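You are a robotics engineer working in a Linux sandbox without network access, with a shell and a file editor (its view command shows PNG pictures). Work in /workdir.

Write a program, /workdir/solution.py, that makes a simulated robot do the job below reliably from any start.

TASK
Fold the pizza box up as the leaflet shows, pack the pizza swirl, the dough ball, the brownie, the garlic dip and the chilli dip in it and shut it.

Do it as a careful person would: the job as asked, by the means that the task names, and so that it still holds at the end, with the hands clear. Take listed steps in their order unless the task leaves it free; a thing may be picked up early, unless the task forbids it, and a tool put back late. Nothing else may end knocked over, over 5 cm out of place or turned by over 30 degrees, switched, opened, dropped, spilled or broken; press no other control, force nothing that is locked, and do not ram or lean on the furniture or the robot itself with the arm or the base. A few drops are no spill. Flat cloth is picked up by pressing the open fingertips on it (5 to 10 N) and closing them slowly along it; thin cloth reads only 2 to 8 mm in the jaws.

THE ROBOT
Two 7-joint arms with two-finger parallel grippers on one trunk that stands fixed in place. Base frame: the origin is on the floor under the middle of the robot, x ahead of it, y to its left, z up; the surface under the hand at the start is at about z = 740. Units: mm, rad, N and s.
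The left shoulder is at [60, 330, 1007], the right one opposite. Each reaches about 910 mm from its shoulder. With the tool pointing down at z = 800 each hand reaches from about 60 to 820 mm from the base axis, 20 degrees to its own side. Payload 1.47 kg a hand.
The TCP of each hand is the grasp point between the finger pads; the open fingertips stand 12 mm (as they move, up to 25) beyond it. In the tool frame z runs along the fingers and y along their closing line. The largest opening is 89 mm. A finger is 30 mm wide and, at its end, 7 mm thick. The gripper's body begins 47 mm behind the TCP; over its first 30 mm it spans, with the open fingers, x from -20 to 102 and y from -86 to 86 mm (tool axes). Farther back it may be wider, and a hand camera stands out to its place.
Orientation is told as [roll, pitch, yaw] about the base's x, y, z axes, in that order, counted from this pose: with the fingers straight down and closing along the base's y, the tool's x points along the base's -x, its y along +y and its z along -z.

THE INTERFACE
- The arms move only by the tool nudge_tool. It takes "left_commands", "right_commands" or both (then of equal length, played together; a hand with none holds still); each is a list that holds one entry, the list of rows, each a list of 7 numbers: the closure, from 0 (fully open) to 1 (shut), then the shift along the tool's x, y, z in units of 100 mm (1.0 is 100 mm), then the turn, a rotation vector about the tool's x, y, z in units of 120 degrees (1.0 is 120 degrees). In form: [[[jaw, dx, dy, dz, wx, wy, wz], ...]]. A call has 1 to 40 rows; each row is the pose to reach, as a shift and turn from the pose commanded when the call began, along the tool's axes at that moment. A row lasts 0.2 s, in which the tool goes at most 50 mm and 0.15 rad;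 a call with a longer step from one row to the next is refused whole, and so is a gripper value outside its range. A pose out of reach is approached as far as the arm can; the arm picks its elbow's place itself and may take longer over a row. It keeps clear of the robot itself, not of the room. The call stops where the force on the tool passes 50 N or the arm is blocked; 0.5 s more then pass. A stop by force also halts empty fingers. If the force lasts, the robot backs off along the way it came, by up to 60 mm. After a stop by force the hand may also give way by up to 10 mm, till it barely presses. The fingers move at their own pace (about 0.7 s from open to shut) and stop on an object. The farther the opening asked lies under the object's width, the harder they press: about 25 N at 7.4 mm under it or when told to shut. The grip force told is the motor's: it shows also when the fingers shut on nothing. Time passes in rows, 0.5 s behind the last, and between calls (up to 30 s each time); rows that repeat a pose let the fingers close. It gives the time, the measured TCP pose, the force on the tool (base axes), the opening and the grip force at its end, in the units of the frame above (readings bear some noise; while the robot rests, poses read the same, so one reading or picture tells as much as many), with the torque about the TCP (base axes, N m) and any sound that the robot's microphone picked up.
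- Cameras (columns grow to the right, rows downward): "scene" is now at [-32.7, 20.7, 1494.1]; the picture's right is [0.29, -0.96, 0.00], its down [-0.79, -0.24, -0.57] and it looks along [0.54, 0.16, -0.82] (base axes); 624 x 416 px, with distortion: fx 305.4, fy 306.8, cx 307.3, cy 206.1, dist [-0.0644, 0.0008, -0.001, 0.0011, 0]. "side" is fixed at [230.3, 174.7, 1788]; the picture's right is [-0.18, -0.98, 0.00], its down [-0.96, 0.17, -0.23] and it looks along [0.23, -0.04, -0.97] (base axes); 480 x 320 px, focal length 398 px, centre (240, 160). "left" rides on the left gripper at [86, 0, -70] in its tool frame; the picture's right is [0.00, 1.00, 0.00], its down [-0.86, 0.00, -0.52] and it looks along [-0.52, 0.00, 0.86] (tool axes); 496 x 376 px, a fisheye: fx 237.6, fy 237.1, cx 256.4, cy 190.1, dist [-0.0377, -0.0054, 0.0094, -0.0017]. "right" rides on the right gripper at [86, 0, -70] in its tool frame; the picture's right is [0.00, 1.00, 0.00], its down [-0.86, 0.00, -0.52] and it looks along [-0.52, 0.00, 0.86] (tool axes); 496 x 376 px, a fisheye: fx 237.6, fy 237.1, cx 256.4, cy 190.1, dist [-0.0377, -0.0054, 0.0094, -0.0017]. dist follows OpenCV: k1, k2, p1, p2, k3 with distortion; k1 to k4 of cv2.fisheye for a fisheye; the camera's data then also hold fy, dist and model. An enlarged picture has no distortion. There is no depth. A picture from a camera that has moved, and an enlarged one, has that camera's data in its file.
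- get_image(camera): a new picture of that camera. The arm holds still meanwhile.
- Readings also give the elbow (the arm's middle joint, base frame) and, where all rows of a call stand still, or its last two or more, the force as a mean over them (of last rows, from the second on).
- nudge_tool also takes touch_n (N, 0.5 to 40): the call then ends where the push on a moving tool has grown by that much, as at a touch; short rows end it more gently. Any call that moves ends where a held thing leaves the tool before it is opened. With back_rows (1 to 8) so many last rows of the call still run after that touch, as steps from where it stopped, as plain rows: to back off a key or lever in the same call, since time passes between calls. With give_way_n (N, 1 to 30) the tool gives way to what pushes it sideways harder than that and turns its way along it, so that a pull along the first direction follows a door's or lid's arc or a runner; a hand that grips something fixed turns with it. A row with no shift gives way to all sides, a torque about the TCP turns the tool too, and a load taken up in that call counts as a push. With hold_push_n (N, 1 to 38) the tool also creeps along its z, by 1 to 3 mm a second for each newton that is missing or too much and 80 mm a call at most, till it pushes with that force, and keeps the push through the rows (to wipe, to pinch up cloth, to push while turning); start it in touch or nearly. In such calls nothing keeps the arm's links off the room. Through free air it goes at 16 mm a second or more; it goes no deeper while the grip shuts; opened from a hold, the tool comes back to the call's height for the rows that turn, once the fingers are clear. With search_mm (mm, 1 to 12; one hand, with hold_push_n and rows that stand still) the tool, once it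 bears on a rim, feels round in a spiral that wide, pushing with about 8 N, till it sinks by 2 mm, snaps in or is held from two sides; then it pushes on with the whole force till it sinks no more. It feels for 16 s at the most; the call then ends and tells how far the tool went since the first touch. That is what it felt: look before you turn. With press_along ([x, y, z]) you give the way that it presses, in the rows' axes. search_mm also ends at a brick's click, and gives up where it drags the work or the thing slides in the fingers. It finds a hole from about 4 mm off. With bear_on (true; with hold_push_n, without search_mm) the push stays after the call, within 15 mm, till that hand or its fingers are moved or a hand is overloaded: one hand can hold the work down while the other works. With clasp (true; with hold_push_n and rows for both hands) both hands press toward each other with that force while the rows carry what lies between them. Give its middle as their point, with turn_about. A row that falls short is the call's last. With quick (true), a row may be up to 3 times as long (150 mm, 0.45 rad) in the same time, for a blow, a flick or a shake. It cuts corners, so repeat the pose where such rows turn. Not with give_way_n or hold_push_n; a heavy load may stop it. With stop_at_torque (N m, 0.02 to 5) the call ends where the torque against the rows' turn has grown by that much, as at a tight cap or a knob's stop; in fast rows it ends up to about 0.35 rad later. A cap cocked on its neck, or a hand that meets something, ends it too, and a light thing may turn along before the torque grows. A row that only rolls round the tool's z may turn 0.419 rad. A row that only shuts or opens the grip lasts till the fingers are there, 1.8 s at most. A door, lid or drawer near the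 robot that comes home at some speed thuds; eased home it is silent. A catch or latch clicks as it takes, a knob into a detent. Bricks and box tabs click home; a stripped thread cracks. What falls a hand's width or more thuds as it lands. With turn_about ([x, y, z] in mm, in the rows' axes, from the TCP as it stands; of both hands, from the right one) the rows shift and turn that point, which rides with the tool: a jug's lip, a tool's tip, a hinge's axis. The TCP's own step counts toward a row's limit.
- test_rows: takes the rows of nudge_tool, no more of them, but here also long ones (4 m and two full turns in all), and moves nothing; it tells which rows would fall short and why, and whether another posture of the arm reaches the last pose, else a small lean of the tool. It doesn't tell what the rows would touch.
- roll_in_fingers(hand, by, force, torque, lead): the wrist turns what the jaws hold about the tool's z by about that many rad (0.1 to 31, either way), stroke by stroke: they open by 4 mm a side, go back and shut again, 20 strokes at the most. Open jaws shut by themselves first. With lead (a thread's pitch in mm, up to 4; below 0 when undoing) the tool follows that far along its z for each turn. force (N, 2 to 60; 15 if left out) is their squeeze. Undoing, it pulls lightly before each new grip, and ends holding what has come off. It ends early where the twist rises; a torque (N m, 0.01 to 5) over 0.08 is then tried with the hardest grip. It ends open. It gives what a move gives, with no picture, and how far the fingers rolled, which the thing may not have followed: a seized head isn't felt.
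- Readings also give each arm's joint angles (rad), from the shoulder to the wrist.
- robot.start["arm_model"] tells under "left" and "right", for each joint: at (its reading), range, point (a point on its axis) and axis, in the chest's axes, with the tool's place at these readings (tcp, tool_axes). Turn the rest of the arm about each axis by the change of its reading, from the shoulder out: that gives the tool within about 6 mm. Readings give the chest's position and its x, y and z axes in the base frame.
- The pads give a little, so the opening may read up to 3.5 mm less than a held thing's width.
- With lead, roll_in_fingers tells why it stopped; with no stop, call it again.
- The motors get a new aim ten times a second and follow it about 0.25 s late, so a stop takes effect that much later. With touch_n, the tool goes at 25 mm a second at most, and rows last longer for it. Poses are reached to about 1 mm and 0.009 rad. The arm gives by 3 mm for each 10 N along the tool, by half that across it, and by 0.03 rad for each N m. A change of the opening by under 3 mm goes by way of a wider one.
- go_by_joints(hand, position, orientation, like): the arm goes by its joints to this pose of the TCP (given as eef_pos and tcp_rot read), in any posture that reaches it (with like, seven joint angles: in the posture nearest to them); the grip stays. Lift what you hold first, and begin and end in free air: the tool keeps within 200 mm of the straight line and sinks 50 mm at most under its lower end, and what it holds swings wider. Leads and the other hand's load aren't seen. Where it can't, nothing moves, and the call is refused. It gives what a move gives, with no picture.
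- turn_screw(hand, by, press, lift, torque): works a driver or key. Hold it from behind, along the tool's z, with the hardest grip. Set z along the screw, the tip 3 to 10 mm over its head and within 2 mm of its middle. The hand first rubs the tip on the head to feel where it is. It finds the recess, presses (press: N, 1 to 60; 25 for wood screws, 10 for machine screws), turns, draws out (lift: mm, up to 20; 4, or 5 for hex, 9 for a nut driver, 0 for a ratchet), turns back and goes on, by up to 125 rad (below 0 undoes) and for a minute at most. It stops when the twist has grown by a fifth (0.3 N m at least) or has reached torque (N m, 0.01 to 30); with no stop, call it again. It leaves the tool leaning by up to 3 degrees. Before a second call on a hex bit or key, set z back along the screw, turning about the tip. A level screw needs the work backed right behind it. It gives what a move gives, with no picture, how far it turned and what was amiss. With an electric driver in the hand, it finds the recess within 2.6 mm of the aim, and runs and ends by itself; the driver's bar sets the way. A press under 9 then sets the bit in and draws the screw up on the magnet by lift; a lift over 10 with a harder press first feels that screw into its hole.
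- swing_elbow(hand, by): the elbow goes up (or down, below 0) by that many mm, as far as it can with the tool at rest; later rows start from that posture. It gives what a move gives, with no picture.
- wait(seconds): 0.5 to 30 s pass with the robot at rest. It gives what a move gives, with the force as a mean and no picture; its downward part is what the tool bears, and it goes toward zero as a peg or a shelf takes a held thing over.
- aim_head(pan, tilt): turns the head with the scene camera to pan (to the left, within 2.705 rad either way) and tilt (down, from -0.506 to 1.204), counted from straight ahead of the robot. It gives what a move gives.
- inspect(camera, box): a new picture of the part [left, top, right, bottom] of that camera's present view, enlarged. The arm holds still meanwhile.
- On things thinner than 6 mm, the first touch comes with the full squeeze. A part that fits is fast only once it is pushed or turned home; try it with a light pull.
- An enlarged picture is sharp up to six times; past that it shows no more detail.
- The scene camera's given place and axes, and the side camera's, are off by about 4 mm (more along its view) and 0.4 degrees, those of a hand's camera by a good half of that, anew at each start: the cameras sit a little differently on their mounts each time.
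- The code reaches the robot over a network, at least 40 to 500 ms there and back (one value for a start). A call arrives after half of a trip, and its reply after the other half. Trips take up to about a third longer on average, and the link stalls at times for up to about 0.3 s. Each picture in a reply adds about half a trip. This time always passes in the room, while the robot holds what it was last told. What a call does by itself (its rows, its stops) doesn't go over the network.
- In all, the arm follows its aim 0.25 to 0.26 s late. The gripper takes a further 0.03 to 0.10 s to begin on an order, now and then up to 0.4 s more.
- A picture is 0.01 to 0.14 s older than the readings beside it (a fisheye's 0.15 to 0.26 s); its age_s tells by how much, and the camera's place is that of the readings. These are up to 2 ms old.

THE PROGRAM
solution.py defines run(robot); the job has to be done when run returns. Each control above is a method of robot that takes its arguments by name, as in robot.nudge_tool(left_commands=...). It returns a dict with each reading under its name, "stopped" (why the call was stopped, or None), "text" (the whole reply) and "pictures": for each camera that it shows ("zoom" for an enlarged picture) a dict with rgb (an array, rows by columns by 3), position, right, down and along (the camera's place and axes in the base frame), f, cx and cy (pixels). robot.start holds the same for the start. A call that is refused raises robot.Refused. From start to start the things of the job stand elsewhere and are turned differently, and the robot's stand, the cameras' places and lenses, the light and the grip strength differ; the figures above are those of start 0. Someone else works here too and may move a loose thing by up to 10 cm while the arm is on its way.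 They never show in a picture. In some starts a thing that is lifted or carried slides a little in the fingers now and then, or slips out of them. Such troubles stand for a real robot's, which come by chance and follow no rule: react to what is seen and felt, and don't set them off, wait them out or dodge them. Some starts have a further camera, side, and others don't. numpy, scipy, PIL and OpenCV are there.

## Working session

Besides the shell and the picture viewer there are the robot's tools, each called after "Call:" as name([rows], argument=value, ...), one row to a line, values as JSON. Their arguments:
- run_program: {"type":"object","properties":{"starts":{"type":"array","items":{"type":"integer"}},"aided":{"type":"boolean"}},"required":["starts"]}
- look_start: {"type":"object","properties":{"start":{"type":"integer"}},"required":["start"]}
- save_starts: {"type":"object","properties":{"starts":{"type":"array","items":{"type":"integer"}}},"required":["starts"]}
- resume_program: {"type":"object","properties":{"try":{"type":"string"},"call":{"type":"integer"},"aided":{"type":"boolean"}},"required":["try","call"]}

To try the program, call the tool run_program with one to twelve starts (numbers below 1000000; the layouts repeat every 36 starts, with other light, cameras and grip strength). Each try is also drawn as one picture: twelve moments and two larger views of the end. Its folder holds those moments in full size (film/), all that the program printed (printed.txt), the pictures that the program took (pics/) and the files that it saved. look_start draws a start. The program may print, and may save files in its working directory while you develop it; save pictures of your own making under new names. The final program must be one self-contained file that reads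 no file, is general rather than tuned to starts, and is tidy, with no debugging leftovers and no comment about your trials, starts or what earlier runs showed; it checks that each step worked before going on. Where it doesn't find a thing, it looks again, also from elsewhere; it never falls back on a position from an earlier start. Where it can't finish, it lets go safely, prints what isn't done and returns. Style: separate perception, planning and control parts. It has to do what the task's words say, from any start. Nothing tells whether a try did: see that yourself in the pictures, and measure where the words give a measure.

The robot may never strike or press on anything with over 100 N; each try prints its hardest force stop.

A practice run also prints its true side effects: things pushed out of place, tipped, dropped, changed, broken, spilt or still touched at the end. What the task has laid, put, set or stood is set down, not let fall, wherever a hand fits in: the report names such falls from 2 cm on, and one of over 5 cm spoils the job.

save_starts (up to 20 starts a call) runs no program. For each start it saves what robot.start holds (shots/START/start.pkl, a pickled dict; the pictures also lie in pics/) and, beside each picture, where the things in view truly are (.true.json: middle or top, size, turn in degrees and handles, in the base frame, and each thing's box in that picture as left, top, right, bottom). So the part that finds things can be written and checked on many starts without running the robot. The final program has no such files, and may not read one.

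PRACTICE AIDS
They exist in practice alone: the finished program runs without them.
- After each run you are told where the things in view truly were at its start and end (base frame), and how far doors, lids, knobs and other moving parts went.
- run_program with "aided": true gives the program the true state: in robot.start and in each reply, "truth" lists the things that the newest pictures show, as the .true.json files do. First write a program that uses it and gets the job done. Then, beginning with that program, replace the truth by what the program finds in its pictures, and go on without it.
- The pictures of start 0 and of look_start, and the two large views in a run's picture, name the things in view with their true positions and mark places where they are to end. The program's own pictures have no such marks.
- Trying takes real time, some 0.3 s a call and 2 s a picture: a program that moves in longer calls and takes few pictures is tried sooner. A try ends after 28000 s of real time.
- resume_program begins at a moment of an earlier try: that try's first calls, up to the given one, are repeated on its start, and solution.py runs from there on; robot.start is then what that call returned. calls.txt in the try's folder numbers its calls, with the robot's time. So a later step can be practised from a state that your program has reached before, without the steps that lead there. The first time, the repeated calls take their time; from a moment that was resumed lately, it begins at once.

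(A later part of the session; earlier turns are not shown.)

```bash
cd /workdir; cat src/p3_ctl.py
```

```text
# =============================================================================================
# Control
# =============================================================================================

class Slipped(Trouble):
    """What the hand carried has left the fingers."""


class Hands:
    """Moves the arms through poses given in the box frame, and does the moves that go by feel."""

    def __init__(self, robot, arms, eyes):
        self.robot, self.arms, self.eyes = robot, arms, eyes
        self.reading = robot.start
        self.aim = {hand: (*tool_pose(self.reading, hand), self.opening(hand)) for hand in HANDS}
        self.pressing, self.carrying, self.clicks = set(), False, 0

    # ---- Readings ----

    def opening(self, hand):
        return float(np.clip(self.reading[f"{hand}_width"], 0, FULL_OPENING))

    def force(self, hand, mean=False):
        force = (mean and self.reading.get(f"{hand}_mean force")) or self.reading[f"{hand}_contact_force"]
        return vec(*force) @ self.eyes.frame.axes

    def give(self, hand):
        axes = self.eyes.frame.axes
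        return axes.T @ self.arms[hand].give(self.reading[f"{hand}_joint angles"]) @ axes

    def as_pose(self, hand, tool, pad):
        joints, arm, frame = self.reading[f"{hand}_joint angles"], self.arms[hand], self.eyes.frame
        axes, points, _ = arm.chain(joints)
        away = points[5] - arm.shoulder
        twist = -joints[6] * np.sign(axes[6] @ tool[1][:, 2])
        return tool_to_pose(frame, *tool, pad, np.degrees(np.arctan2(away[1], away[0]) + twist) - 180 - frame.yaw)

    def aimed(self, hand, pad=0.0):
        return self.as_pose(hand, self.aim[hand], pad)

    def measured(self, hand, pad=0.0):
        return self.as_pose(hand, (*tool_pose(self.reading, hand), self.opening(hand)), pad)

    # ---- Plain moves ----

    def rows(self, paths, step):
        """Cuts the hands' paths, played together, into rows of (tcp, rotation, opening)."""
        frame = self.eyes.frame
        last = {hand: self.aimed(hand, path[0][7]) for hand, path in paths.items()}
        rows = []
        for i in range(max(map(len, paths.values()))):
            goal = {hand: path[min(i, len(path) - 1)] for hand, path in paths.items()}
            changes = [goal[hand] - last[hand] for hand in paths]
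            count = int(np.ceil(max(max(np.linalg.norm(d[:3]) / step, abs(d[6]) / max(step, 8),
                                        (abs(d[3]) + np.hypot(*d[4:6])) / 7.5, 0.1) for d in changes)))
            rows += [{hand: pose_to_tool(frame, last[hand] + (goal[hand] - last[hand]) * k / count) for hand in paths}
                     for k in range(1, count + 1)]
            last = goal
        return rows

    def send(self, rows, **options):
        commands = {}
        for hand in rows[0]:
            tcp, rot, _ = self.aim[hand]
            commands[f"{hand}_commands"] = [[
                [float(np.clip(1 - opening / FULL_OPENING, 0, 1)), *((p - tcp) @ rot / 100).tolist(),
                 *(Rotation.from_matrix(rot.T @ r).as_rotvec() / np.radians(120)).tolist()]
                for p, r, opening in (row[hand] for row in rows)]]
        self.reading = self.eyes.reading = self.robot.nudge_tool(**commands, **options)
        self.clicks += sum(text.count("click") for text in self.reading["text"].split("\n") if text.startswith("heard"))
        self.aim.update(rows[-1])
        return self.reading["stopped"]

    def take_aim(self, hand, loaded=False):
        """Sets the hand's aim from its reading, where the robot has changed it or the two have drifted apart."""
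        tcp, rot = tool_pose(self.reading, hand)
        if loaded:
            tcp = tcp - self.eyes.frame.axes @ self.give(hand) @ self.force(hand)
        self.aim[hand] = (tcp, rot, self.aim[hand][2])

    def move(self, step=40.0, rest=0, touch=None, **paths):
        """Plays paths (left=[poses], right=[poses]) at `step` mm a row, then `rest` still rows.

        With `touch` (N) the move ends where the hand meets something; the result tells whether it did.
        """
        rows = self.rows(paths, step)
        rows += rows[-1:] * rest
        while rows:
            count = next((i for i, row in enumerate(rows) if i == 40 or any(
                np.trace(self.aim[h][1].T @ row[h][1]) < -0.7 for h in paths)), len(rows))
            stopped = self.send(rows[:count], **({"touch_n": touch} if touch else {}))
            if stopped:
                row = re.search(r"row (\d+)", stopped)
                count = min(int(row.group(1)), count) if row else count
                self.aim.update(rows[count - 1])
                touched = "as much as was asked" in stopped
                for hand in paths:
                    self.take_aim(hand, loaded=touched)
                if touched:
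                    return True
                if "left the tool" not in stopped:
                    raise Trouble(stopped)
                if self.carrying:
                    raise Slipped(stopped)
                if count < len(rows):
                    self.move(step=step, **{h: [self.as_pose(h, rows[count - 1][h], 0)] for h in paths})
            else:
                self.check_arrival(paths)
            rows = rows[count:]
        return False

    def check_arrival(self, hands):
        for hand in hands:
            tcp, rot = tool_pose(self.reading, hand)
            miss, load = np.linalg.norm(tcp - self.aim[hand][0]), np.linalg.norm(self.force(hand))
            short = re.search(f"{hand} hand out of reach.*", self.reading["text"])
            if short and miss > 4 + load:
                raise Trouble(short.group(0))
            if load < 1.6 and (miss > 1.5 or Rotation.from_matrix(rot.T @ self.aim[hand][1]).magnitude() > 0.015):
                self.take_aim(hand)

    def wait(self, seconds):
        self.reading = self.eyes.reading = self.robot.wait(seconds=seconds)

    def travel(self, height=90.0, **goals):
        """Goes up to a safe height, across, and down to the goals."""
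        paths = {}
        for hand, goal in goals.items():
            start = self.aimed(hand, goal[7])
            paths[hand] = [changed(start, height=max(start[2], height)), changed(goal, height=max(goal[2], height)), goal]
        self.move(**paths)

    # ---- Moves by feel ----

    def push(self, hand, path, direction, force, rest, **options):
        """Plays a path while the tool creeps along `direction` so as to keep pushing with `force`."""
        rows = self.rows({hand: path}, 20)
        along = self.eyes.frame.axes @ direction @ self.aim[hand][1]
        stopped = self.send(rows + rows[-1:] * rest, hold_push_n=float(force), press_along=along.tolist(), **options)
        self.take_aim(hand, loaded=not stopped)
        if stopped and "left the tool" not in stopped:
            raise Trouble(stopped)

    def touch_down(self, hand, spot):
        self.move(**{hand: [changed(spot, shift=8 * Z)]})
        if not self.move(step=2, touch=3, **{hand: [changed(spot, shift=-7 * Z)]}):
            raise Trouble("the fingertips found nothing to press on")

    def hold_down(self, hand, spot, force):
        """Presses the card straight down with shut fingertips: the aim goes as far past it as the arm yields."""
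        self.touch_down(hand, spot)
        self.pressing.add(hand)
        for share in (0.6, 1.0, 1.0):
            missing = share * force * Z - self.force(hand, mean=True)
            if np.linalg.norm(missing) > 3:
                self.move(step=5, rest=3, **{hand: [changed(self.aimed(hand), shift=-self.give(hand) @ missing)]})

    def let_go(self, *hands):
        """Takes the push off along the way that the arm has yielded, so that the card stays put."""
        spots = {hand: changed(self.aimed(hand), self.measured(hand)[:3]) for hand in hands if hand in self.pressing}
        self.pressing -= set(hands)
        if spots:
            self.move(step=6, **{hand: [spot, changed(spot, shift=9 * Z)] for hand, spot in spots.items()})

    def drag(self, holds, goal, force=13):
        """Slides the blank to `goal` under two fingertips."""
        frame, paths = self.eyes.frame, {}
        self.travel(**{hand: changed(spot, shift=25 * Z) for hand, spot in holds.items()})
        for hand, spot in holds.items():
            self.touch_down(hand, spot)
            self.pressing.add(hand)
        for hand, spot in holds.items():
            path = drag_path(spot, frame, goal, 1.15)
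            push = self.give(hand) @ (force * Z)
            pull = self.give(hand) @ (0.3 * force * unit(path[-1][:3] - spot[:3]))
            paths[hand] = [changed(spot, shift=-push)] * 2 + [changed(p, shift=pull - push) for p in path]
        self.move(step=8, rest=1, **paths)
        self.let_go(*holds)

    def lift_edge(self, crease, angles, force=13):
        """Lifts a panel off the table by friction: a pad presses on its cut edge and follows its arc.

        Tells whether the edge stayed on the pad.
        """
        hand, out, length = crease.hand, crease.out, crease.length
        self.travel(**{hand: crease.beside(8, 9, 6)})
        start = crease.beside(6, 0.7, 6)
        self.move(step=3, rest=2, **{hand: [changed(start, shift=-self.give(hand) @ (3 * Z))]})
        creep = unit(np.minimum(-self.give(hand) @ out, vec(np.inf, np.inf, 0)))
        self.push(hand, [self.aimed(hand, start[7])], creep, -creep @ (force * out + 0.45 * force * Z), 11)
        edge = self.measured(hand, start[7])[:3]
        if self.force(hand) @ out < 0.4 * force or abs((edge - crease.hinge) @ out - length) > 8:
            return False
        for angle in angles:
            point, now = self.edge_angle(crease, edge)
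            load = force * crease.along(angle) - min(250, 14 * angle) / length * crease.along(angle + 90)
            self.take_aim(hand)
            spring = self.give(hand) @ (self.force(hand) - load)
            path = [changed(start, point + length * (crease.along(now + (angle - now) * s) - crease.along(now)) + spring * s)
                    for s in (0.25, 0.5, 0.75, 1)]
            self.push(hand, path, -crease.along((angle + now) / 2), force, 2)
            if self.force(hand) @ crease.along(angle) < 0.3 * force:
                return False
        self.lifted_from = edge
        return True

    def edge_angle(self, crease, flat_edge):
        point = self.measured(crease.hand, crease.beside(0, 0)[7])[:3]
        arm = point - flat_edge + crease.length * crease.out
        return point, np.degrees(np.arctan2(arm[2], arm @ crease.out))

    def release_edge(self, crease):
        """Lets a lifted panel spring back part of the way, and leaves it."""
        point, now = self.edge_angle(crease, self.lifted_from)
        path = [crease.pad_at(point + crease.length * (crease.along(now - 20 * s) - crease.along(now))
                              - (1 - s) * self.give(crease.hand) @ self.force(crease.hand), 6) for s in (0.25, 0.5, 0.75, 1)]
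        self.move(**{crease.hand: path + [changed(path[-1], shift=15 * crease.out)]})

    def bend_over(self, crease, angle, seconds):
        """Gets a pad under a lifted panel, bends it to `angle` and keeps it there. Gives its resistance."""
        hand, end = crease.hand, crease.behind(angle)
        self.move(step=8, **{hand: [crease.beside(9, 5)]})
        self.move(step=8, rest=2, **{hand: [crease.beside(-4, 5)] + crease.sweep(30, angle)})
        for _ in range(round(seconds / 1.7)):
            miss = (end - self.measured(hand, end[7]))[:3] * (np.linalg.norm(self.force(hand)) < 18)
            miss *= 0.8 * min(1, 6 / max(np.linalg.norm(miss), 0.1))
            self.move(rest=5, **{hand: [changed(self.aimed(hand, end[7]), shift=miss)]})
        resistance = self.force(hand, mean=True) @ crease.along(angle - 90)
        clear = crease.hinge + 35 * crease.out
        self.move(step=15, **{hand: crease.sweep(angle, 70) + [crease.pad_at(clear + 45 * Z), crease.pad_at(clear + 90 * Z, 12)]})
        return resistance
```

```bash
cd /workdir; cat src/p4_job.py; cat dev/wrap.py dev/build.py dev/ed.py
```

```text
# =============================================================================================
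# The job
# =============================================================================================

class Job:
    """The steps in the leaflet's order, each checked before the next begins."""

    def __init__(self, robot):
        self.robot = robot
        self.arms = {hand: ArmModel(robot.start, hand) for hand in HANDS}
        self.eyes = Eyes(robot, self.arms)
        self.hands = Hands(robot, self.arms, self.eyes)
        self.packed = []

    def steps(self):
        return [("find the blank", self.survey),
                ("slide the blank to where the tray can be folded", lambda: self.slide_box(TRAY_NEEDS)),
                ("fold up the side walls", self.fold_sides),
                ("fold in the ears", self.fold_ears),
                ("fold up the front wall and lock its tabs", self.fold_front),
                ("slide the box to where the lid can be folded", lambda: self.slide_box(LID_NEEDS)),
                ("fold up the back wall", self.fold_back),
                ("fold in the lid's wings and flap", self.fold_lid),
                ("pack the food", self.pack),
                ("shut the lid", self.shut)]

    # ---- Looking ----

    def in_box_frame(self, point, yaw, lean=(0, 0), opening=0.0):
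        """A pose given in base axes."""
        frame = self.eyes.frame
        return pose(frame.from_base(point), yaw - frame.yaw, vec(*lean, 0) @ frame.axes, opening)

    def survey(self):
        """Finds the blank, then views it with each hand from two opposite sides to calibrate the cameras."""
        eyes = self.eyes
        views = eyes.find_blank()
        for pan in (0.3, -0.3, 0.9):
            if views is None:
                self.robot.aim_head(pan=pan, tilt=0.95)
                views = eyes.find_blank()
        if views is None:
            raise Trouble("no flat pizza box is in sight")
        x, y = np.clip(eyes.frame.x - 30, 380, 520), np.clip(eyes.frame.y, 50, 220)
        for yaw in (-90, -180, -270):
            self.hands.move(rest=1, **{hand: [self.in_box_frame((x, y + dy, TABLE_Z + 210), yaw, opening=FULL_OPENING)]
                                       for hand, dy in (("left", 190), ("right", -230))})
            views += [eyes.view(camera) for camera in (HANDS + ("scene",))]
        if not eyes.calibrate(views + eyes.box_views(())):
            raise Trouble("the pictures of the blank do not agree")

    def look(self):
        """Measures where the box is; if that fails, looks again with the hands raised."""
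        hands = self.hands
        free = [hand for hand in HANDS if hand not in hands.pressing]
        views = self.eyes.locate(free, held=bool(hands.pressing))
        if views is None:
            hands.move(rest=1, **{hand: [changed(hands.aimed(hand), height=190)] for hand in free})
            views = self.eyes.locate()
        if views is None:
            raise Trouble("the box is not where it can be seen")
        return views

    def park(self, hand):
        """Puts a hand where it is out of the other's way and its camera sees the box."""
        self.hands.let_go(hand)
        spot = (-20, 250, 150) if hand == "left" else (-20, -300, 200)
        self.hands.travel(110, **{hand: pose(spot, -180, opening=self.hands.aim[hand][2])})

    # ---- Folding ----

    def slide_box(self, needs):
        eyes = self.eyes
        goal = choose_place(eyes.room, self.arms, needs, eyes.frame)
        for attempt in range(3):
            self.look()
            if eyes.frame.gap(goal) < 8 + 4 * attempt:
                return
            self.hands.drag(drag_holds(eyes.room, eyes.frame, goal), goal)
            eyes.frame = goal
            self.hands.move(**{hand: [changed(self.hands.aimed(hand), height=100)] for hand in HANDS})
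        self.look()
        if eyes.frame.gap(goal) > 40:
            raise Trouble("the blank does not slide")

    def hold(self, hand, spot, force):
        self.hands.travel(**{hand: changed(spot, shift=40 * Z)})
        self.hands.hold_down(hand, spot, force)

    def lift(self, crease, angles=(8, 20, 34, 48), force=13):
        """Gets a flat panel's edge off the table, pressing harder each time that it slips."""
        for factor in (1, 1.15, 1.3):
            self.look()
            if self.hands.lift_edge(crease, angles, force * factor):
                return
            now = self.hands.measured(crease.hand, crease.beside(0, 0)[7])
            self.hands.move(step=8, **{crease.hand: [changed(now, shift=6 * Z, opening=FOLD_OPENING),
                                                     crease.beside(10, max(now[2] + 10, 40), 6), crease.beside(10, 90, 6)]})
        raise Trouble(f"the {crease.name} does not come off the table")

    def fold(self, crease, seconds):
        """Lifts a panel, bends it over and looks whether it stays up far enough."""
        if crease.name not in self.eyes.angles:
            self.lift(crease)
            self.hands.release_edge(crease)
        else:
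            self.hands.travel(**{crease.hand: crease.beside(12, 25)})
        for extra in (0, 5, 8):
            resistance = self.hands.bend_over(crease, crease.over + extra, seconds)
            self.eyes.mark({crease.name: 0.66 * crease.over - 10})
            least, _ = self.eyes.angle_range(self.look(), crease.name)
            print('   fold', crease.name, round(resistance, 1), least, _)
            if resistance > 1:
                return
            self.hands.move(**{crease.hand: [crease.beside(10, 90), crease.beside(10, 20)]})
        raise Trouble(f"the {crease.name} does not stay up")

    def fold_sides(self):
        hands = self.hands
        hands.travel(left=FAR_SIDE.beside(8, 100, 6))
        self.hold("right", RIGHT_HOLDS_FLOOR, 32)
        self.fold(FAR_SIDE, 10)
        hands.let_go("right")
        hands.travel(right=NEAR_SIDE.beside(8, 90, 6))
        self.hold("left", LEFT_HOLDS_FLOOR, 32)
        self.fold(NEAR_SIDE, 10)

    def fold_ear(self, hand, name):
        down, inward, out = ear_path(hand, 1 if "far" in name else -1, 1 if "front" in name else -1)
        self.hands.travel(85, **{hand: down[0]})
        self.hands.move(step=25, **{hand: down[1:]})
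        self.hands.move(step=8, rest=2, **{hand: inward})
        self.hands.wait(5)
        resistance = np.linalg.norm(self.hands.force(hand, mean=True))
        self.hands.move(step=15, **{hand: out})
        self.eyes.mark({name: 88})
        print('   ear', name, round(resistance, 1), self.eyes.angle_range(self.look(), name))

    def fold_ears(self):
        hands = self.hands
        self.fold_ear("right", "near back ear")
        hands.let_go("left")
        hands.travel(left=pose((135, -40, 90), -180))
        self.hold("right", RIGHT_HOLDS_TRAY, 34)
        self.look()
        for name in ("far back ear", "far front ear", "near front ear"):
            self.fold_ear("left", name)

    def fold_front(self):
        hands, eyes = self.hands, self.eyes
        self.lift(INNER_WALL, (8, 20, 34, 46, 57))
        hands.release_edge(INNER_WALL)
        under, up, away = front_raise_path()
        hands.move(step=8, left=under)
        hands.move(step=8, rest=2, left=up)
        hands.move(step=12, left=away)
        eyes.mark({"front wall": 42, "wall top": 10, "inner wall": 14})
        print('   front', eyes.angle_range(self.look(), "front wall"))
        catch, roll = front_roll_path()
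        hands.move(step=8, rest=1, left=catch)
        hands.move(step=4, rest=3, left=roll)
        hands.move(step=10, left=[seat_pose(tilt, 19 + 0.2 * tilt, 11) for tilt in (12, 24, 36, 45)])
        hands.move(step=3, left=[seat_pose(45, 23, 11)])
        hands.move(rest=3, left=[seat_pose(45, 23, 6.5)])
        clicks = hands.clicks
        for height in range(20, -5, -3):
            hands.move(step=2, rest=1, left=[seat_pose(45, height, 6.5)])
            print('   seat', height, hands.measured('left')[[0,1,2,6]].round(1), hands.force('left').round(1), hands.clicks)
            if hands.clicks >= clicks + 2 or hands.force("left")[2] > 38:
                break
        hands.move(step=15, rest=1, left=[seat_pose(45, 30, 30), seat_pose(45, 34, 60)])
        hands.move(step=20, left=[pose((0, 100, 90), -180, (-20, 0), 60), pose((0, 190, 130), -180, (0, 0), 60)])
        eyes.mark({"front wall": 90, "wall top": 86, "inner wall": 94, "far side": 89, "near side": 89,
                   "far front ear": 90, "near front ear": 90}, firm=True)
        print('   front', eyes.angle_range(self.look(), "front wall"))
        if hands.clicks == clicks:
            raise Trouble("the tabs did not click into their slots")
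        self.park("right")

    def fold_back(self):
        """Raises the back wall by the lid, whose flap is first bent up enough for a pad to get under it."""
        hands, eyes, crease = self.hands, self.eyes, BACK_WALL
        hands.travel(right=FLAP.beside(8, 90, 6))
        self.hold("left", LEFT_HOLDS_LID, 36)
        self.lift(FLAP)
        hands.release_edge(FLAP)
        eyes.mark({"flap": 20})
        hands.let_go("left")
        self.hold("left", LEFT_HOLDS_TRAY, 24)
        self.look()
        hands.move(step=8, right=[FLAP.beside(9, 5), FLAP.beside(-5, 5), FLAP.beside(-10, 12), crease.behind(12)])
        hands.move(step=16, rest=10, right=crease.sweep(16, crease.over))
        eyes.mark({"back wall": 80, "lid": 30})
        print('   back', eyes.angle_range(self.look(), "back wall"))
        hands.move(step=20, right=crease.sweep(crease.over, 22) + [changed(crease.behind(22), shift=-45 * Y)])
        eyes.mark({"back wall": 22, "lid": 7})
        print('   back', eyes.angle_range(self.look(), "back wall"))

    def lid_arc(self, angles):
        return [changed(LEFT_HOLDS_LID, BACK_HINGE + 148.5 * upright(180 - a) + 2 * upright(90 - a)) for a in angles]

    def fold_lid(self):
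        hands, eyes = self.hands, self.eyes
        hands.let_go("left")
        hands.move(right=[changed(hands.aimed("right"), shift=-40 * Y, height=190)])
        hands.travel(125, left=self.lid_arc([55])[0])
        hands.move(step=8, left=self.lid_arc(range(45, 4, -8)))
        hands.hold_down("left", LEFT_HOLDS_LID, 36)
        tray = eyes.firm
        eyes.angles.update({"back wall": 0, "lid": 0})
        eyes.firm = ["lid", "far wing", "near wing"]
        self.fold(FAR_WING, 5)
        self.fold(FLAP, 2)
        self.fold(NEAR_WING, 5)
        hands.travel(right=pose((0, -430, 170), -180, (0, -20)))
        hands.let_go("left")
        hands.move(step=6, left=self.lid_arc(range(8, 50, 8)))
        self.park("left")
        eyes.angles.update({"back wall": 20, "lid": 5})
        eyes.firm = tray
        print('   back', eyes.angle_range(self.look(), "back wall"))

    # ---- Packing ----

    def spot_food(self, name):
        """Finds a food on the table and measures it from close above with the left hand's camera."""
        eyes, hands, shoulder = self.eyes, self.hands, self.arms["left"].shoulder
        sighting = self.sightings.get(name)
        for lookout in ((430, 420), (600, 430), (450, 200), (450, 420)):
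            if sighting:
                away = unit((sighting.point - shoulder) * (1, 1, 0))
                point = (sighting.point - 55 * away) * (1, 1, 0) + (TABLE_Z + 110) * Z
                yaw = np.degrees(np.arctan2(away[1], away[0])) - 180
                hands.travel(left=self.in_box_frame(point, yaw, reaching_lean(point, shoulder), 70))
                hands.move(rest=1, left=[hands.aimed("left")])
                close = find_food([eyes.view("left")], eyes.tints, name, sighting.point, 40)
                if close:
                    self.sightings[name] = close
                    return close
            hands.travel(left=self.in_box_frame((*lookout, TABLE_Z + 190), -180, opening=FULL_OPENING))
            hands.move(rest=1, left=[hands.aimed("left")])
            sighting = find_food([eyes.view("left"), eyes.view("scene")], eyes.tints, name, vec(520, 380), 400)
        raise Trouble(f"the {name} is not to be seen")

    def pick(self, name):
        """Takes hold of a food. Gives the grasp and how high the fingertips are over its underside, or None."""
        hands = self.hands
        sighting = self.spot_food(name)
        others = [(s.point, FOODS[n].length / 2) for n, s in self.sightings.items() if n != name]
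        grasp = choose_grasp(name, sighting, self.arms["left"].shoulder, others)
        down = self.in_box_frame(sighting.point, grasp.yaw, grasp.lean, grasp.width + 20)
        hands.travel(70, left=changed(down, height=46))
        touched = hands.move(step=4, touch=2.5, left=[changed(down, height=-2)])
        ground = hands.measured("left")[2]
        print('   pick', name, sighting.point.round(1), round(sighting.score,2), sighting.yaw, grasp, touched, round(ground, 1))
        if ground > BOARD + 9:
            return None
        grip = changed(down, height=ground + 6)
        hands.move(left=[grip])
        for squeeze in (3.5, 9):
            hands.move(step=5, rest=3, left=[changed(grip, opening=grasp.width - squeeze)])
            print('     grip', hands.opening('left'), hands.reading["left_finger_force"], hands.force('left').round(1))
            if hands.reading["left_finger_force"] > 5:
                return grasp
        hands.move(left=[grip])
        return None

    def pack_one(self, name):
        hands = self.hands
        grasp = self.pick(name)
        if grasp is None:
            return False
        grip = hands.aimed("left")
        lean = turn(Z, -180 - grasp.yaw)[:2, :2] @ grasp.lean
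        hands.carrying = True
        try:
            hands.move(step=10, left=[changed(grip, shift=15 * Z)])
            hands.move(step=25, left=[changed(grip, height=CARRY_HEIGHT)])
            self.look()
            slot = pose((*SLOTS[name], CARRY_HEIGHT), -180, lean, grip[6])
            hands.move(step=25, left=[slot])
            hands.move(step=12, left=[changed(slot, height=26)])
            touched = hands.move(step=2, touch=2, left=[changed(slot, height=1)])
        except Slipped:
            return False
        finally:
            hands.carrying = False
        down = hands.measured("left")
        print('     place', touched, down[:3].round(1), hands.force('left').round(1))
        hands.move(step=3, rest=2, left=[changed(slot, height=down[2] + 0.5, opening=down[6] + 8)])
        hands.move(step=15, left=[changed(hands.aimed("left"), height=CARRY_HEIGHT)])
        return True

    def pack(self):
        eyes = self.eyes
        views = [eyes.view("left"), eyes.view("scene")]
        self.sightings = {n: s for n in FOODS if (s := find_food(views, eyes.tints, n, vec(520, 450), 330))}
        for name in FOODS:
            if not any(self.pack_one(name) for _ in range(4)):
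                raise Trouble(f"the {name} could not be put in the box")
            self.sightings.pop(name)
            self.packed.append(name)
        self.hands.travel(left=pose((-55, 0, 130), -180, opening=FULL_OPENING))
        views = self.look()
        for name in FOODS:
            s = find_food(views[1:2], eyes.tints, name, eyes.frame.origin, 95, CARD)
            print('   in box', name, s and (eyes.frame.from_base(s.point).round(), round(s.score, 2)))

    # ---- Shutting ----

    def shut(self):
        hands, eyes = self.hands, self.eyes
        hands.travel(left=pose((0, 135, 90), -180, (0, 45)))
        least, most = eyes.angle_range(self.look(), "back wall", 80)
        print('   lid', least, most)
        hands.move(step=15, left=[pose((0, 115, 38), -180, (0, 60)), pose((0, 102.5, 38), -180, (0, 60))])
        start = max(least - 4, 8)
        entry = under_lid(start, min(60, 15 + 2 * start))
        hands.travel(170, right=changed(entry, shift=-45 * Y + 10 * Z))
        hands.move(step=15, right=[entry] + [under_lid(a, min(60, 15 + 2 * a)) for a in np.linspace(start + 8, 90, 9)])
        hands.move(step=10, rest=1, right=LID_LOWERING)
        hands.move(step=15, left=[pose((0, 125, 38), -180, (0, 60)), pose((0, 150, 125), -180, (0, 50), 30)])
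        hands.move(step=15, left=[changed(on_flap(25, 62, 23, 50), shift=(0, 12, 12))])
        hands.move(step=4, rest=1, left=FLAP_TUCKING)
        print('   tuck', hands.force('left').round(1), hands.force('right').round(1))
        hands.move(step=6, right=LID_FOLLOWING)
        hands.move(step=8, left=[front_pose((0, 105, 78), 34, 55), front_pose((0, 115, 110), 34, 40)])
        press = pose((0, 66, 100), -180, (0, 20))
        hands.move(step=12, left=[press])
        touched = hands.move(step=4, touch=6, rest=2, left=[changed(press, height=57)])
        print('   press', touched, hands.measured('left')[:3].round(1), hands.force('left').round(1))
        hands.move(step=15, right=[pad_pose((0, -115, 35), -Y, -180, 43, 85), pad_pose((0, -220, 160), -Y, -180, 20, 85)])
        hands.move(step=20, left=[changed(press, height=110), pose((0, 210, 150), -180, opening=FULL_OPENING)])
        eyes.mark({"back wall": 89, "lid": 91, "flap": 88, "far wing": 95, "near wing": 95})
        views = self.look()
        print('   shut', eyes.angle_range(views, "lid", 100), eyes.angle_range(views, "flap", 100))

    def withdraw(self):
        self.hands.let_go(*HANDS)


def run(robot):
    job = Job(robot)
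    steps = job.steps()
    for i, (name, step) in enumerate(steps):
        try:
            step()
        except (Trouble, robot.Refused) as trouble:
            print(f"Could not {name}: {trouble}")
            print("Not done: " + "; ".join(name for name, _ in steps[i:]))
            job.withdraw()
            return
    print("The box is folded, packed and shut.")


# ================= development wrapper =================
import pickle, base64, zlib, traceback, time as _time
np.set_printoptions(precision=1, suppress=True, linewidth=220)
SHORT={'left side':'Fs','right side':'Ns','left front ear':'Ffe','right front ear':'Nfe','left back ear':'Fbe','right back ear':'Nbe','front wall':'f1','wall top':'f2','inner wall':'f3','back wall':'k1','lid':'k2','lid flap':'k3','left lid wing':'Fw','right lid wing':'Nw'}
_print=print; _out=open('out.txt','w')
def print(*a):
    import re
    _out.write(re.sub(r'np\.\w+\(([^()]*)\)',r'\1',' '.join(map(str,a)))+'\n'); _out.flush()
    if str(a[0]).startswith(('FAILED','END')): _print(*a)
class Spy:
    def __init__(s, robot, n=0):
        s._r=robot; s.n=n; s.start=robot.start; s.Refused=robot.Refused; s.T={}; s.job=None; s.log=open('calls_log.txt','w'); s.t=robot.start['t']; s.note(robot.start)
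    def note(s,r):
        s.t=r.get('t',s.t)
        for t in r.get('truth') or []: s.T[t['name'].replace('pizza box ','')]=t
    def angles(s):
        return ' '.join('%s=%.0f'%(v,s.T[k]['now']) for k,v in SHORT.items() if k in s.T and abs(s.T[k]['now'])>.7)
    def __getattr__(s,name):
        f=getattr(s._r,name)
        def call(**k):
            try: r=f(**k)
            except s.Refused as e:
                print('REFUSED',name,e); raise
            s.n+=1; s.note(r)
            if name in('nudge_tool','wait','go_by_joints','swing_elbow'):
                who=traceback.extract_stack()[:-1]; who='>'.join(f.name for f in who if f.name not in('run','send','<lambda>','<module>','<genexpr>','_run_module_as_main','_run_code','run_path','_run_module_code','move'))[-60:]
                o='%d t=%.0f %s'%(s.n,s.t,who)
                if s.job:
                    H=s.job.hands; old=H.reading; H.reading=r
                    for h in HANDS:
                        if h+'_commands' in k or h in H.pressing:
                            m=H.measured(h); o+=' | %s%s n%d %s y%.0f l%s w%.1f F%s'%(h[0].upper(),'' if h+'_commands' in k else '(still)',len(k.get(h+'_commands',[[]])[0]),m[:3],m[3],m[4:6].round(),m[6],H.force(h))
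                    H.reading=old
                notes=[l for l in r['text'].split('\n') if any(w in l for w in('out of reach','heard','leant','stopped','short'))]
                o+=' '+s.angles() if r.get('truth') else ''
                s.log.write(o+''.join('\n      ! '+l[:260] for l in notes)+'\n'); s.log.flush()
                for l in notes:
                    if 'out of reach' in l or 'leant' in l or 'thud' in l: print('   !!',s.n,who[-30:],l[:200])
            return r
        return call
_locate=Eyes.locate; LOOKS=[]
def locate(self,*a,**k):
    old=self.frame; v=_locate(self,*a,**k); s=self.robot; f=self.frame; b=s.T.get('pizza box')
    o='  look#%d t=%.0f %s moved %s'%(s.n,s.t,vec(f.x,f.y,f.yaw) if v else 'FAILED',vec(f.x-old.x,f.y-old.y,f.yaw-old.yaw))
    if b: o+=' err %s tilt %s %s'%(vec(f.x-b['centre'][0],f.y-b['centre'][1],wrap(f.yaw-b['yaw']-180)),b['tilt'],s.angles())
    print(o); s.log.write(o+'\n')
    import hashlib,copy
    LOOKS.append(dict(n=s.n,reading={k:x for k,x in self.reading.items() if k!='pictures'},frame=(f.x,f.y,f.yaw),angles=dict(self.angles),firm=list(self.firm),mounts=copy.deepcopy(self.mounts),truth=copy.deepcopy(s.T),
        views=[(x.camera,hashlib.md5(np.ascontiguousarray(x.data['rgb']).tobytes()).hexdigest()) for x in v or []]))
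    pickle.dump(LOOKS,open('looks.pkl','wb'))
    return v
Eyes.locate=locate
def snapshot(job,spy,i):
    e,h=job.eyes,job.hands
    plain=lambda o,skip:{k:v for k,v in o.__dict__.items() if k not in skip}
    d=dict(step=i,n=spy.n,arms={k:a.__dict__ for k,a in job.arms.items()},eyes=plain(e,('robot','arms','frame','room','scene','reading')),frame=(e.frame.x,e.frame.y,e.frame.yaw),room=e.room and e.room.__dict__,
           hands=plain(h,('robot','arms','eyes','reading')),job=plain(job,('robot','arms','eyes','hands','sightings')),reading={k:v for k,v in h.reading.items() if k not in('pictures',)})
    open('state_%d.bin'%i,'wb').write(zlib.compress(pickle.dumps(d)))
def run(robot):
    st=STATE and pickle.loads(zlib.decompress(base64.b64decode(STATE)))
    spy=Spy(robot,st['n'] if st else 0); first=0
    if st:
        class A(ArmModel):
            def __init__(s,start,hand): s.__dict__.update(st['arms'][hand])
        globals()['ArmModel']=A; spy.start=st['reading']
    job=Job(spy); spy.job=job
    if st:
        first=st['step']; job.eyes.__dict__.update(st['eyes']); job.eyes.frame=Frame(*st['frame']); job.hands.__dict__.update(st['hands']); job.__dict__.update(st['job'])
        job.eyes.room=Room.__new__(Room); job.eyes.room.__dict__=st['room']; job.eyes.view('scene')
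    t0=_time.time()
    try:
        for i,(name,step) in enumerate(job.steps()):
            if i<first: continue
            if i>first or not st: snapshot(job,spy,i)
            if i>=STOP: break
            print('== %d %s (call %d, t=%.0f, real %.0f)'%(i,name,spy.n,spy.t,_time.time()-t0)); spy.log.write('== %d %s\n'%(i,name))
            step()
        print('END t=%.0f'%spy.t,spy.angles())
    except Exception as e:
        print('FAILED call',spy.n,repr(e)[:300],'@',' > '.join('%s:%d'%(f.name,f.lineno) for f in traceback.extract_tb(e.__traceback__)[1:]),spy.angles())
        for c in('scene','left','right'): job.eyes.view(c)
        job.withdraw()
"""build.py [stop=N] [from=RUN:STEP] [final] [extra=FILE]"""
import sys,base64,pickle,zlib,glob
a=dict((x.split('=')+[1])[:2] for x in sys.argv[1:])
src=''.join(open(f'/workdir/src/{n}.py').read() for n in('p0_model','p1_see','p2_plan','p3_ctl','p4_job'))
if 'final' not in a:
    st=None
    if 'from' in a:
        r,k=a['from'].split(':'); f=glob.glob(f'/workdir/runs/{r}*/state_{k}.bin')[0]; b=open(f,'rb').read(); st=base64.b64encode(b).decode()
        print(f,'resume at call',pickle.loads(zlib.decompress(b))['n'])
    src+=open('/workdir/dev/wrap.py').read()+f'\nSTOP={a.get("stop",99)}\nSTATE={st!r}\n'
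    if 'extra' in a: src+=open(a['extra']).read()
open('/workdir/solution.py','w').write(src); compile(src,'s','exec'); print(len(src.split('\n')),'lines')
def sub(f,old,new):
    p=f'/workdir/src/{f}.py' if '/' not in f else '/workdir/'+f; s=open(p).read(); assert s.count(old)==1,(s.count(old),old); open(p,'w').write(s.replace(old,new))
def between(f,a,b,new):
    p=f'/workdir/src/{f}.py' if '/' not in f else '/workdir/'+f; s=open(p).read(); assert s.count(a)==1,(s.count(a),a); i=s.index(a); j=s.index(b,i+1) if b else len(s); open(p,'w').write(s[:i]+new+s[j:])
```

```bash
cd /workdir; cat dev/t1.py dev/t5.py dev/t6.py dev/t7.py dev/t8.py; cat dev/x1.py | head -60; ls runs | tail -30
```

```text
import pickle,json,glob,sys,time
exec(open('src/p0_model.py').read()+open('src/p1_see.py').read())
np.set_printoptions(precision=1,suppress=True,linewidth=200)
def truth(i):
    T={}
    for f in glob.glob(f'shots/{i}/pics/*.true.json'):
        d=json.load(open(f)); d=d if isinstance(d,list) else d.get('things',d)
        for t in d: T[t['name']]=t
    return T
def load(i):
    s=pickle.load(open(f'shots/{i}/start.pkl','rb')); arms={h:ArmModel(s,h) for h in HANDS}; mounts={c:np.zeros(6) for c in HANDS+('scene',)}
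    return s,[View(c,s['pictures'][c],s,arms,mounts) for c in ('scene','left','right')],mounts
def draw(v,m,fr,z=2):
    im=cv2.resize(v.data['rgb'],None,fx=z,fy=z,interpolation=cv2.INTER_CUBIC)
    for p in v.project(fr.to_base(m.points)): cv2.circle(im,tuple(np.round((p+.5)*z-.5).astype(int)),0,(0,255,0))
    return im
if __name__=='__main__':
  for i in range(36):
    s,vs,mounts=load(i); b=truth(i)['pizza box']; t0=time.time()
    g=search_box(vs,{},Frame(470,130,0),np.arange(-180,180,4),300); t1=time.time()
    f=fit_box(vs,{},list(PANELS),g,True); t2=time.time()
    ms=[match_edges(v,f,{},list(PANELS),2.5) for v in vs]
    rms=[np.std(np.sum((m.view.project(f.to_base(m.points))-m.pixels)*m.normals,1)) for m in ms]
    print(i,vec(g.x,g.y,g.yaw)-vec(*b['centre'][:2],wrap(b['yaw']+180)),vec(f.x,f.y,f.yaw)-vec(*b['centre'][:2],wrap(b['yaw']+180)),[f'{len(m.points)}/{m.expected}' for m in ms],np.round(rms,2).tolist(),mounts['scene'],mounts['right'],'%.1f %.1f'%(t1-t0,t2-t1))
exec(open('dev/t1.py').read().split("if __name__")[0])
from PIL import Image
tiles=[]; rooms={}
for i in range(36):
    s,vs,mounts=load(i); T=truth(i); b=T['pizza box']; f=fit_box(vs,{},list(PANELS),Frame(*b['centre'][:2],wrap(b['yaw']+180)),True)
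    t0=time.time(); tints=table_tints(vs,f); room=Room(vs,f,tints); rooms[i]=(room.__dict__,(f.x,f.y,f.yaw)); t1=time.time(); out=''
    for n in FOODS:
        g=find_food(vs,tints,n,vec(520,350),420)
        out+=' | '+('None' if g is None else '%d %d %.2f'%(*(g.point[:2]-T[n]['centre'][:2]),g.score) if n in T else '?')
    print(i,room.edge,round(room.slope,2),out,'%.1f %.1f'%(t1-t0,time.time()-t1))
    G=table_grid(room.xs,room.ys,0); im=vs[0].sample(vs[0].rgb,vs[0].project(G))*1.; im[room.blocked>0]=im[room.blocked>0]*.5+(120,0,120); im[np.abs(room.inland(G))<3]=(0,255,0)
    im=np.ascontiguousarray(im[::-1,::-1][25:,10:-30]).astype(np.uint8); cv2.putText(im,str(i),(5,20),0,.6,(255,255,0)); tiles.append(im)
pickle.dump(rooms,open('dev/rooms.pkl','wb'))
Image.fromarray(np.vstack([np.hstack(tiles[6*k:6*k+6]) for k in range(6)])).save('v.png')
import pickle,time
exec(''.join(open(f'src/{n}.py').read() for n in ('p0_model','p1_see','p2_plan','p3_ctl','p4_job')))
np.set_printoptions(precision=0,suppress=True,linewidth=200)
rooms=pickle.load(open('dev/rooms.pkl','rb')); s=pickle.load(open('shots/2/start.pkl','rb')); arms={h:ArmModel(s,h) for h in HANDS}
for i,(d,f) in rooms.items():
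    room=Room.__new__(Room); room.__dict__=d; out=f'{i} e{room.edge:.0f} {vec(*f)}'; t0=time.time()
    for needs in (TRAY_NEEDS,LID_NEEDS):
        g=choose_place(room,arms,needs,Frame(*f)); ol=np.concatenate([PANELS[name].rim[::6] for name in needs.panels])
        sp=[np.linalg.norm((g.to_base(np.c_[p,np.zeros(len(p))])-arms[h].shoulder)[:,:2],axis=1) for h,p in needs.wrists.items()]
        out+=f' | {vec(g.x,g.y,g.yaw)} ol{room.clearance(g.to_base(ol)).min():.0f} cl{room.clearance(g.to_base(needs.clear)).min():.0f} tb{room.inland(g.to_base(needs.on_table)).min():.0f} r{np.concatenate(sp).min():.0f}-{np.concatenate(sp).max():.0f}'
    print(out,'%.1f'%(time.time()-t0))
import pickle,time,sys
exec(''.join(open(f'src/{n}.py').read() for n in ('p0_model','p1_see','p2_plan','p3_ctl','p4_job')))
from PIL import Image
np.set_printoptions(precision=0,suppress=True,linewidth=200)
rooms=pickle.load(open('dev/rooms.pkl','rb')); s=pickle.load(open('shots/2/start.pkl','rb')); arms={h:ArmModel(s,h) for h in HANDS}
tiles=[]
for i in map(int,sys.argv[1:]):
    d,f=rooms[i]; room=Room.__new__(Room); room.__dict__=d; out=f'{i} e{room.edge:.0f} {vec(*f)}'
    s=pickle.load(open(f'shots/{i}/start.pkl','rb')); v=View('scene',s['pictures']['scene'],s,arms,{'scene':np.zeros(6)})
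    G=table_grid(np.arange(150,860,2.5),np.arange(-400,640,2.5),0); im=v.sample(v.rgb,v.project(G))*1.3; b=room.clearance(G)<0; im[b]=im[b]*.7+(60,0,60); im[np.abs(room.inland(G))<2]=(0,255,0); im=np.clip(im,0,255).astype(np.uint8)
    for needs,col in ((TRAY_NEEDS,(255,255,0)),(LID_NEEDS,(0,255,255))):
        g=choose_place(room,arms,needs,Frame(*f)); ol=np.concatenate([PANELS[name].rim[::6] for name in needs.panels])
        sp=[np.linalg.norm((g.to_base(np.c_[p,np.zeros(len(p))])-arms[h].shoulder)[:,:2],axis=1) for h,p in needs.wrists.items()]
        out+=f' | {vec(g.x,g.y,g.yaw)} ol{room.clearance(g.to_base(ol)).min():.0f} cl{room.clearance(g.to_base(needs.clear)).min():.0f} tb{room.inland(g.to_base(needs.on_table)).min():.0f} r{np.concatenate(sp).min():.0f}-{np.concatenate(sp).max():.0f}'
        for p in g.to_base(np.r_[np.concatenate([PANELS[name].rim for name in needs.panels]),needs.clear]): cv2.circle(im,(int((p[1]+400)/2.5),int((p[0]-150)/2.5)),0,col)
    print(out); im=np.ascontiguousarray(im[::-1,::-1]); cv2.putText(im,str(i),(5,20),0,.7,(255,255,0),2); tiles.append(im)
while len(tiles)%4: tiles.append(tiles[0]*0)
Image.fromarray(np.vstack([np.hstack(tiles[k:k+4]) for k in range(0,len(tiles),4)])).save('v.png')
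exec(open('dev/t1.py').read().split("if __name__")[0])
from PIL import Image
tiles=[]
for i in map(int,sys.argv[1:]):
    s,vs,mounts=load(i)
    G=table_grid(np.arange(100,1000,3.),np.arange(330,900,3.),0); row=[]
    for v in vs[:2]:
        im=v.sample(v.rgb,v.project(G))*1.4*v.sees(G)[...,None]
        for y in range(400,900,100): im[::6,int((y-330)/3)]=(255,255,0)
        im=np.ascontiguousarray(np.clip(im,0,255).astype(np.uint8)[::-1,::-1]); cv2.putText(im,str(i),(5,20),0,.6,(255,255,0)); tiles.append(im)
while len(tiles)%8: tiles.append(tiles[0]*0)
Image.fromarray(np.vstack([np.hstack(tiles[k:k+8]) for k in range(0,len(tiles),8)])).save('v.png')

def drag(self, holds, goal, force=13):
    for tag,pl,pr,force in (('walls13',(0,122),(0,-123),13),('walls13b',(40,128),(-40,-118),13),('walls7',(0,122),(0,-123),7),('ears',(118,122),(118,-122),11),('inner',(0,180),(0,-123),11),('corner',(70,75),(70,-175),11),('holdedge',(75,0),None,30),('holdfw',(0,122),None,30)):
        holds={'left':pose((*pl,CARD),-180,(0,15))}
        if pr: holds['right']=pose((*pr,CARD),-180,(0,-8))
        self.move(**{hand: [changed(self.aimed(hand),height=25)] for hand in HANDS})
        self.eyes.locate(()); frame=self.eyes.frame
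        self.move(**{hand: [changed(spot, shift=25 * Z)] for hand, spot in holds.items()})
        for hand, spot in holds.items():
            self.touch_down(hand, spot)
        res=[]
        for k in range(12):
            g=Frame(frame.x-14*(1-k%2),frame.y+10*(1-k%2),frame.yaw-4*(1-k%2)*(len(holds)-1))
            paths={}
            for hand, spot in holds.items():
                end=drag_path(spot, frame, g, 1.0)[-1]
                push = self.give(hand) @ (force * Z)
                paths[hand]=[changed(self.aimed(hand),height=CARD-push[2]),changed(end,shift=-push)]
            try:
                self.move(step=6, rest=1, **paths)
                res.append('/'.join('%.0f(%.0f)'%(self.force(h)[2],np.hypot(*self.force(h)[:2])) for h in holds))
            except Trouble as t: res.append('STOP'+str(t)[14:20])
        for h in holds: self.take_aim(h)
        print(tag,' '.join(res))
    raise Trouble('done')
Hands.drag=drag
041_start2
042_start2
043_start2
044_start2
045_start2
046_start2
047_start2
048_start2
049_start2
050_start2
051_start12
051_start13
051_start17
051_start18
051_start21
051_start24
051_start27
051_start3
051_start31
051_start32
051_start34
051_start6
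052_start21
053_start21
054_start21
055_start21
056_start21
057_start21
058_start21
059_start21
```

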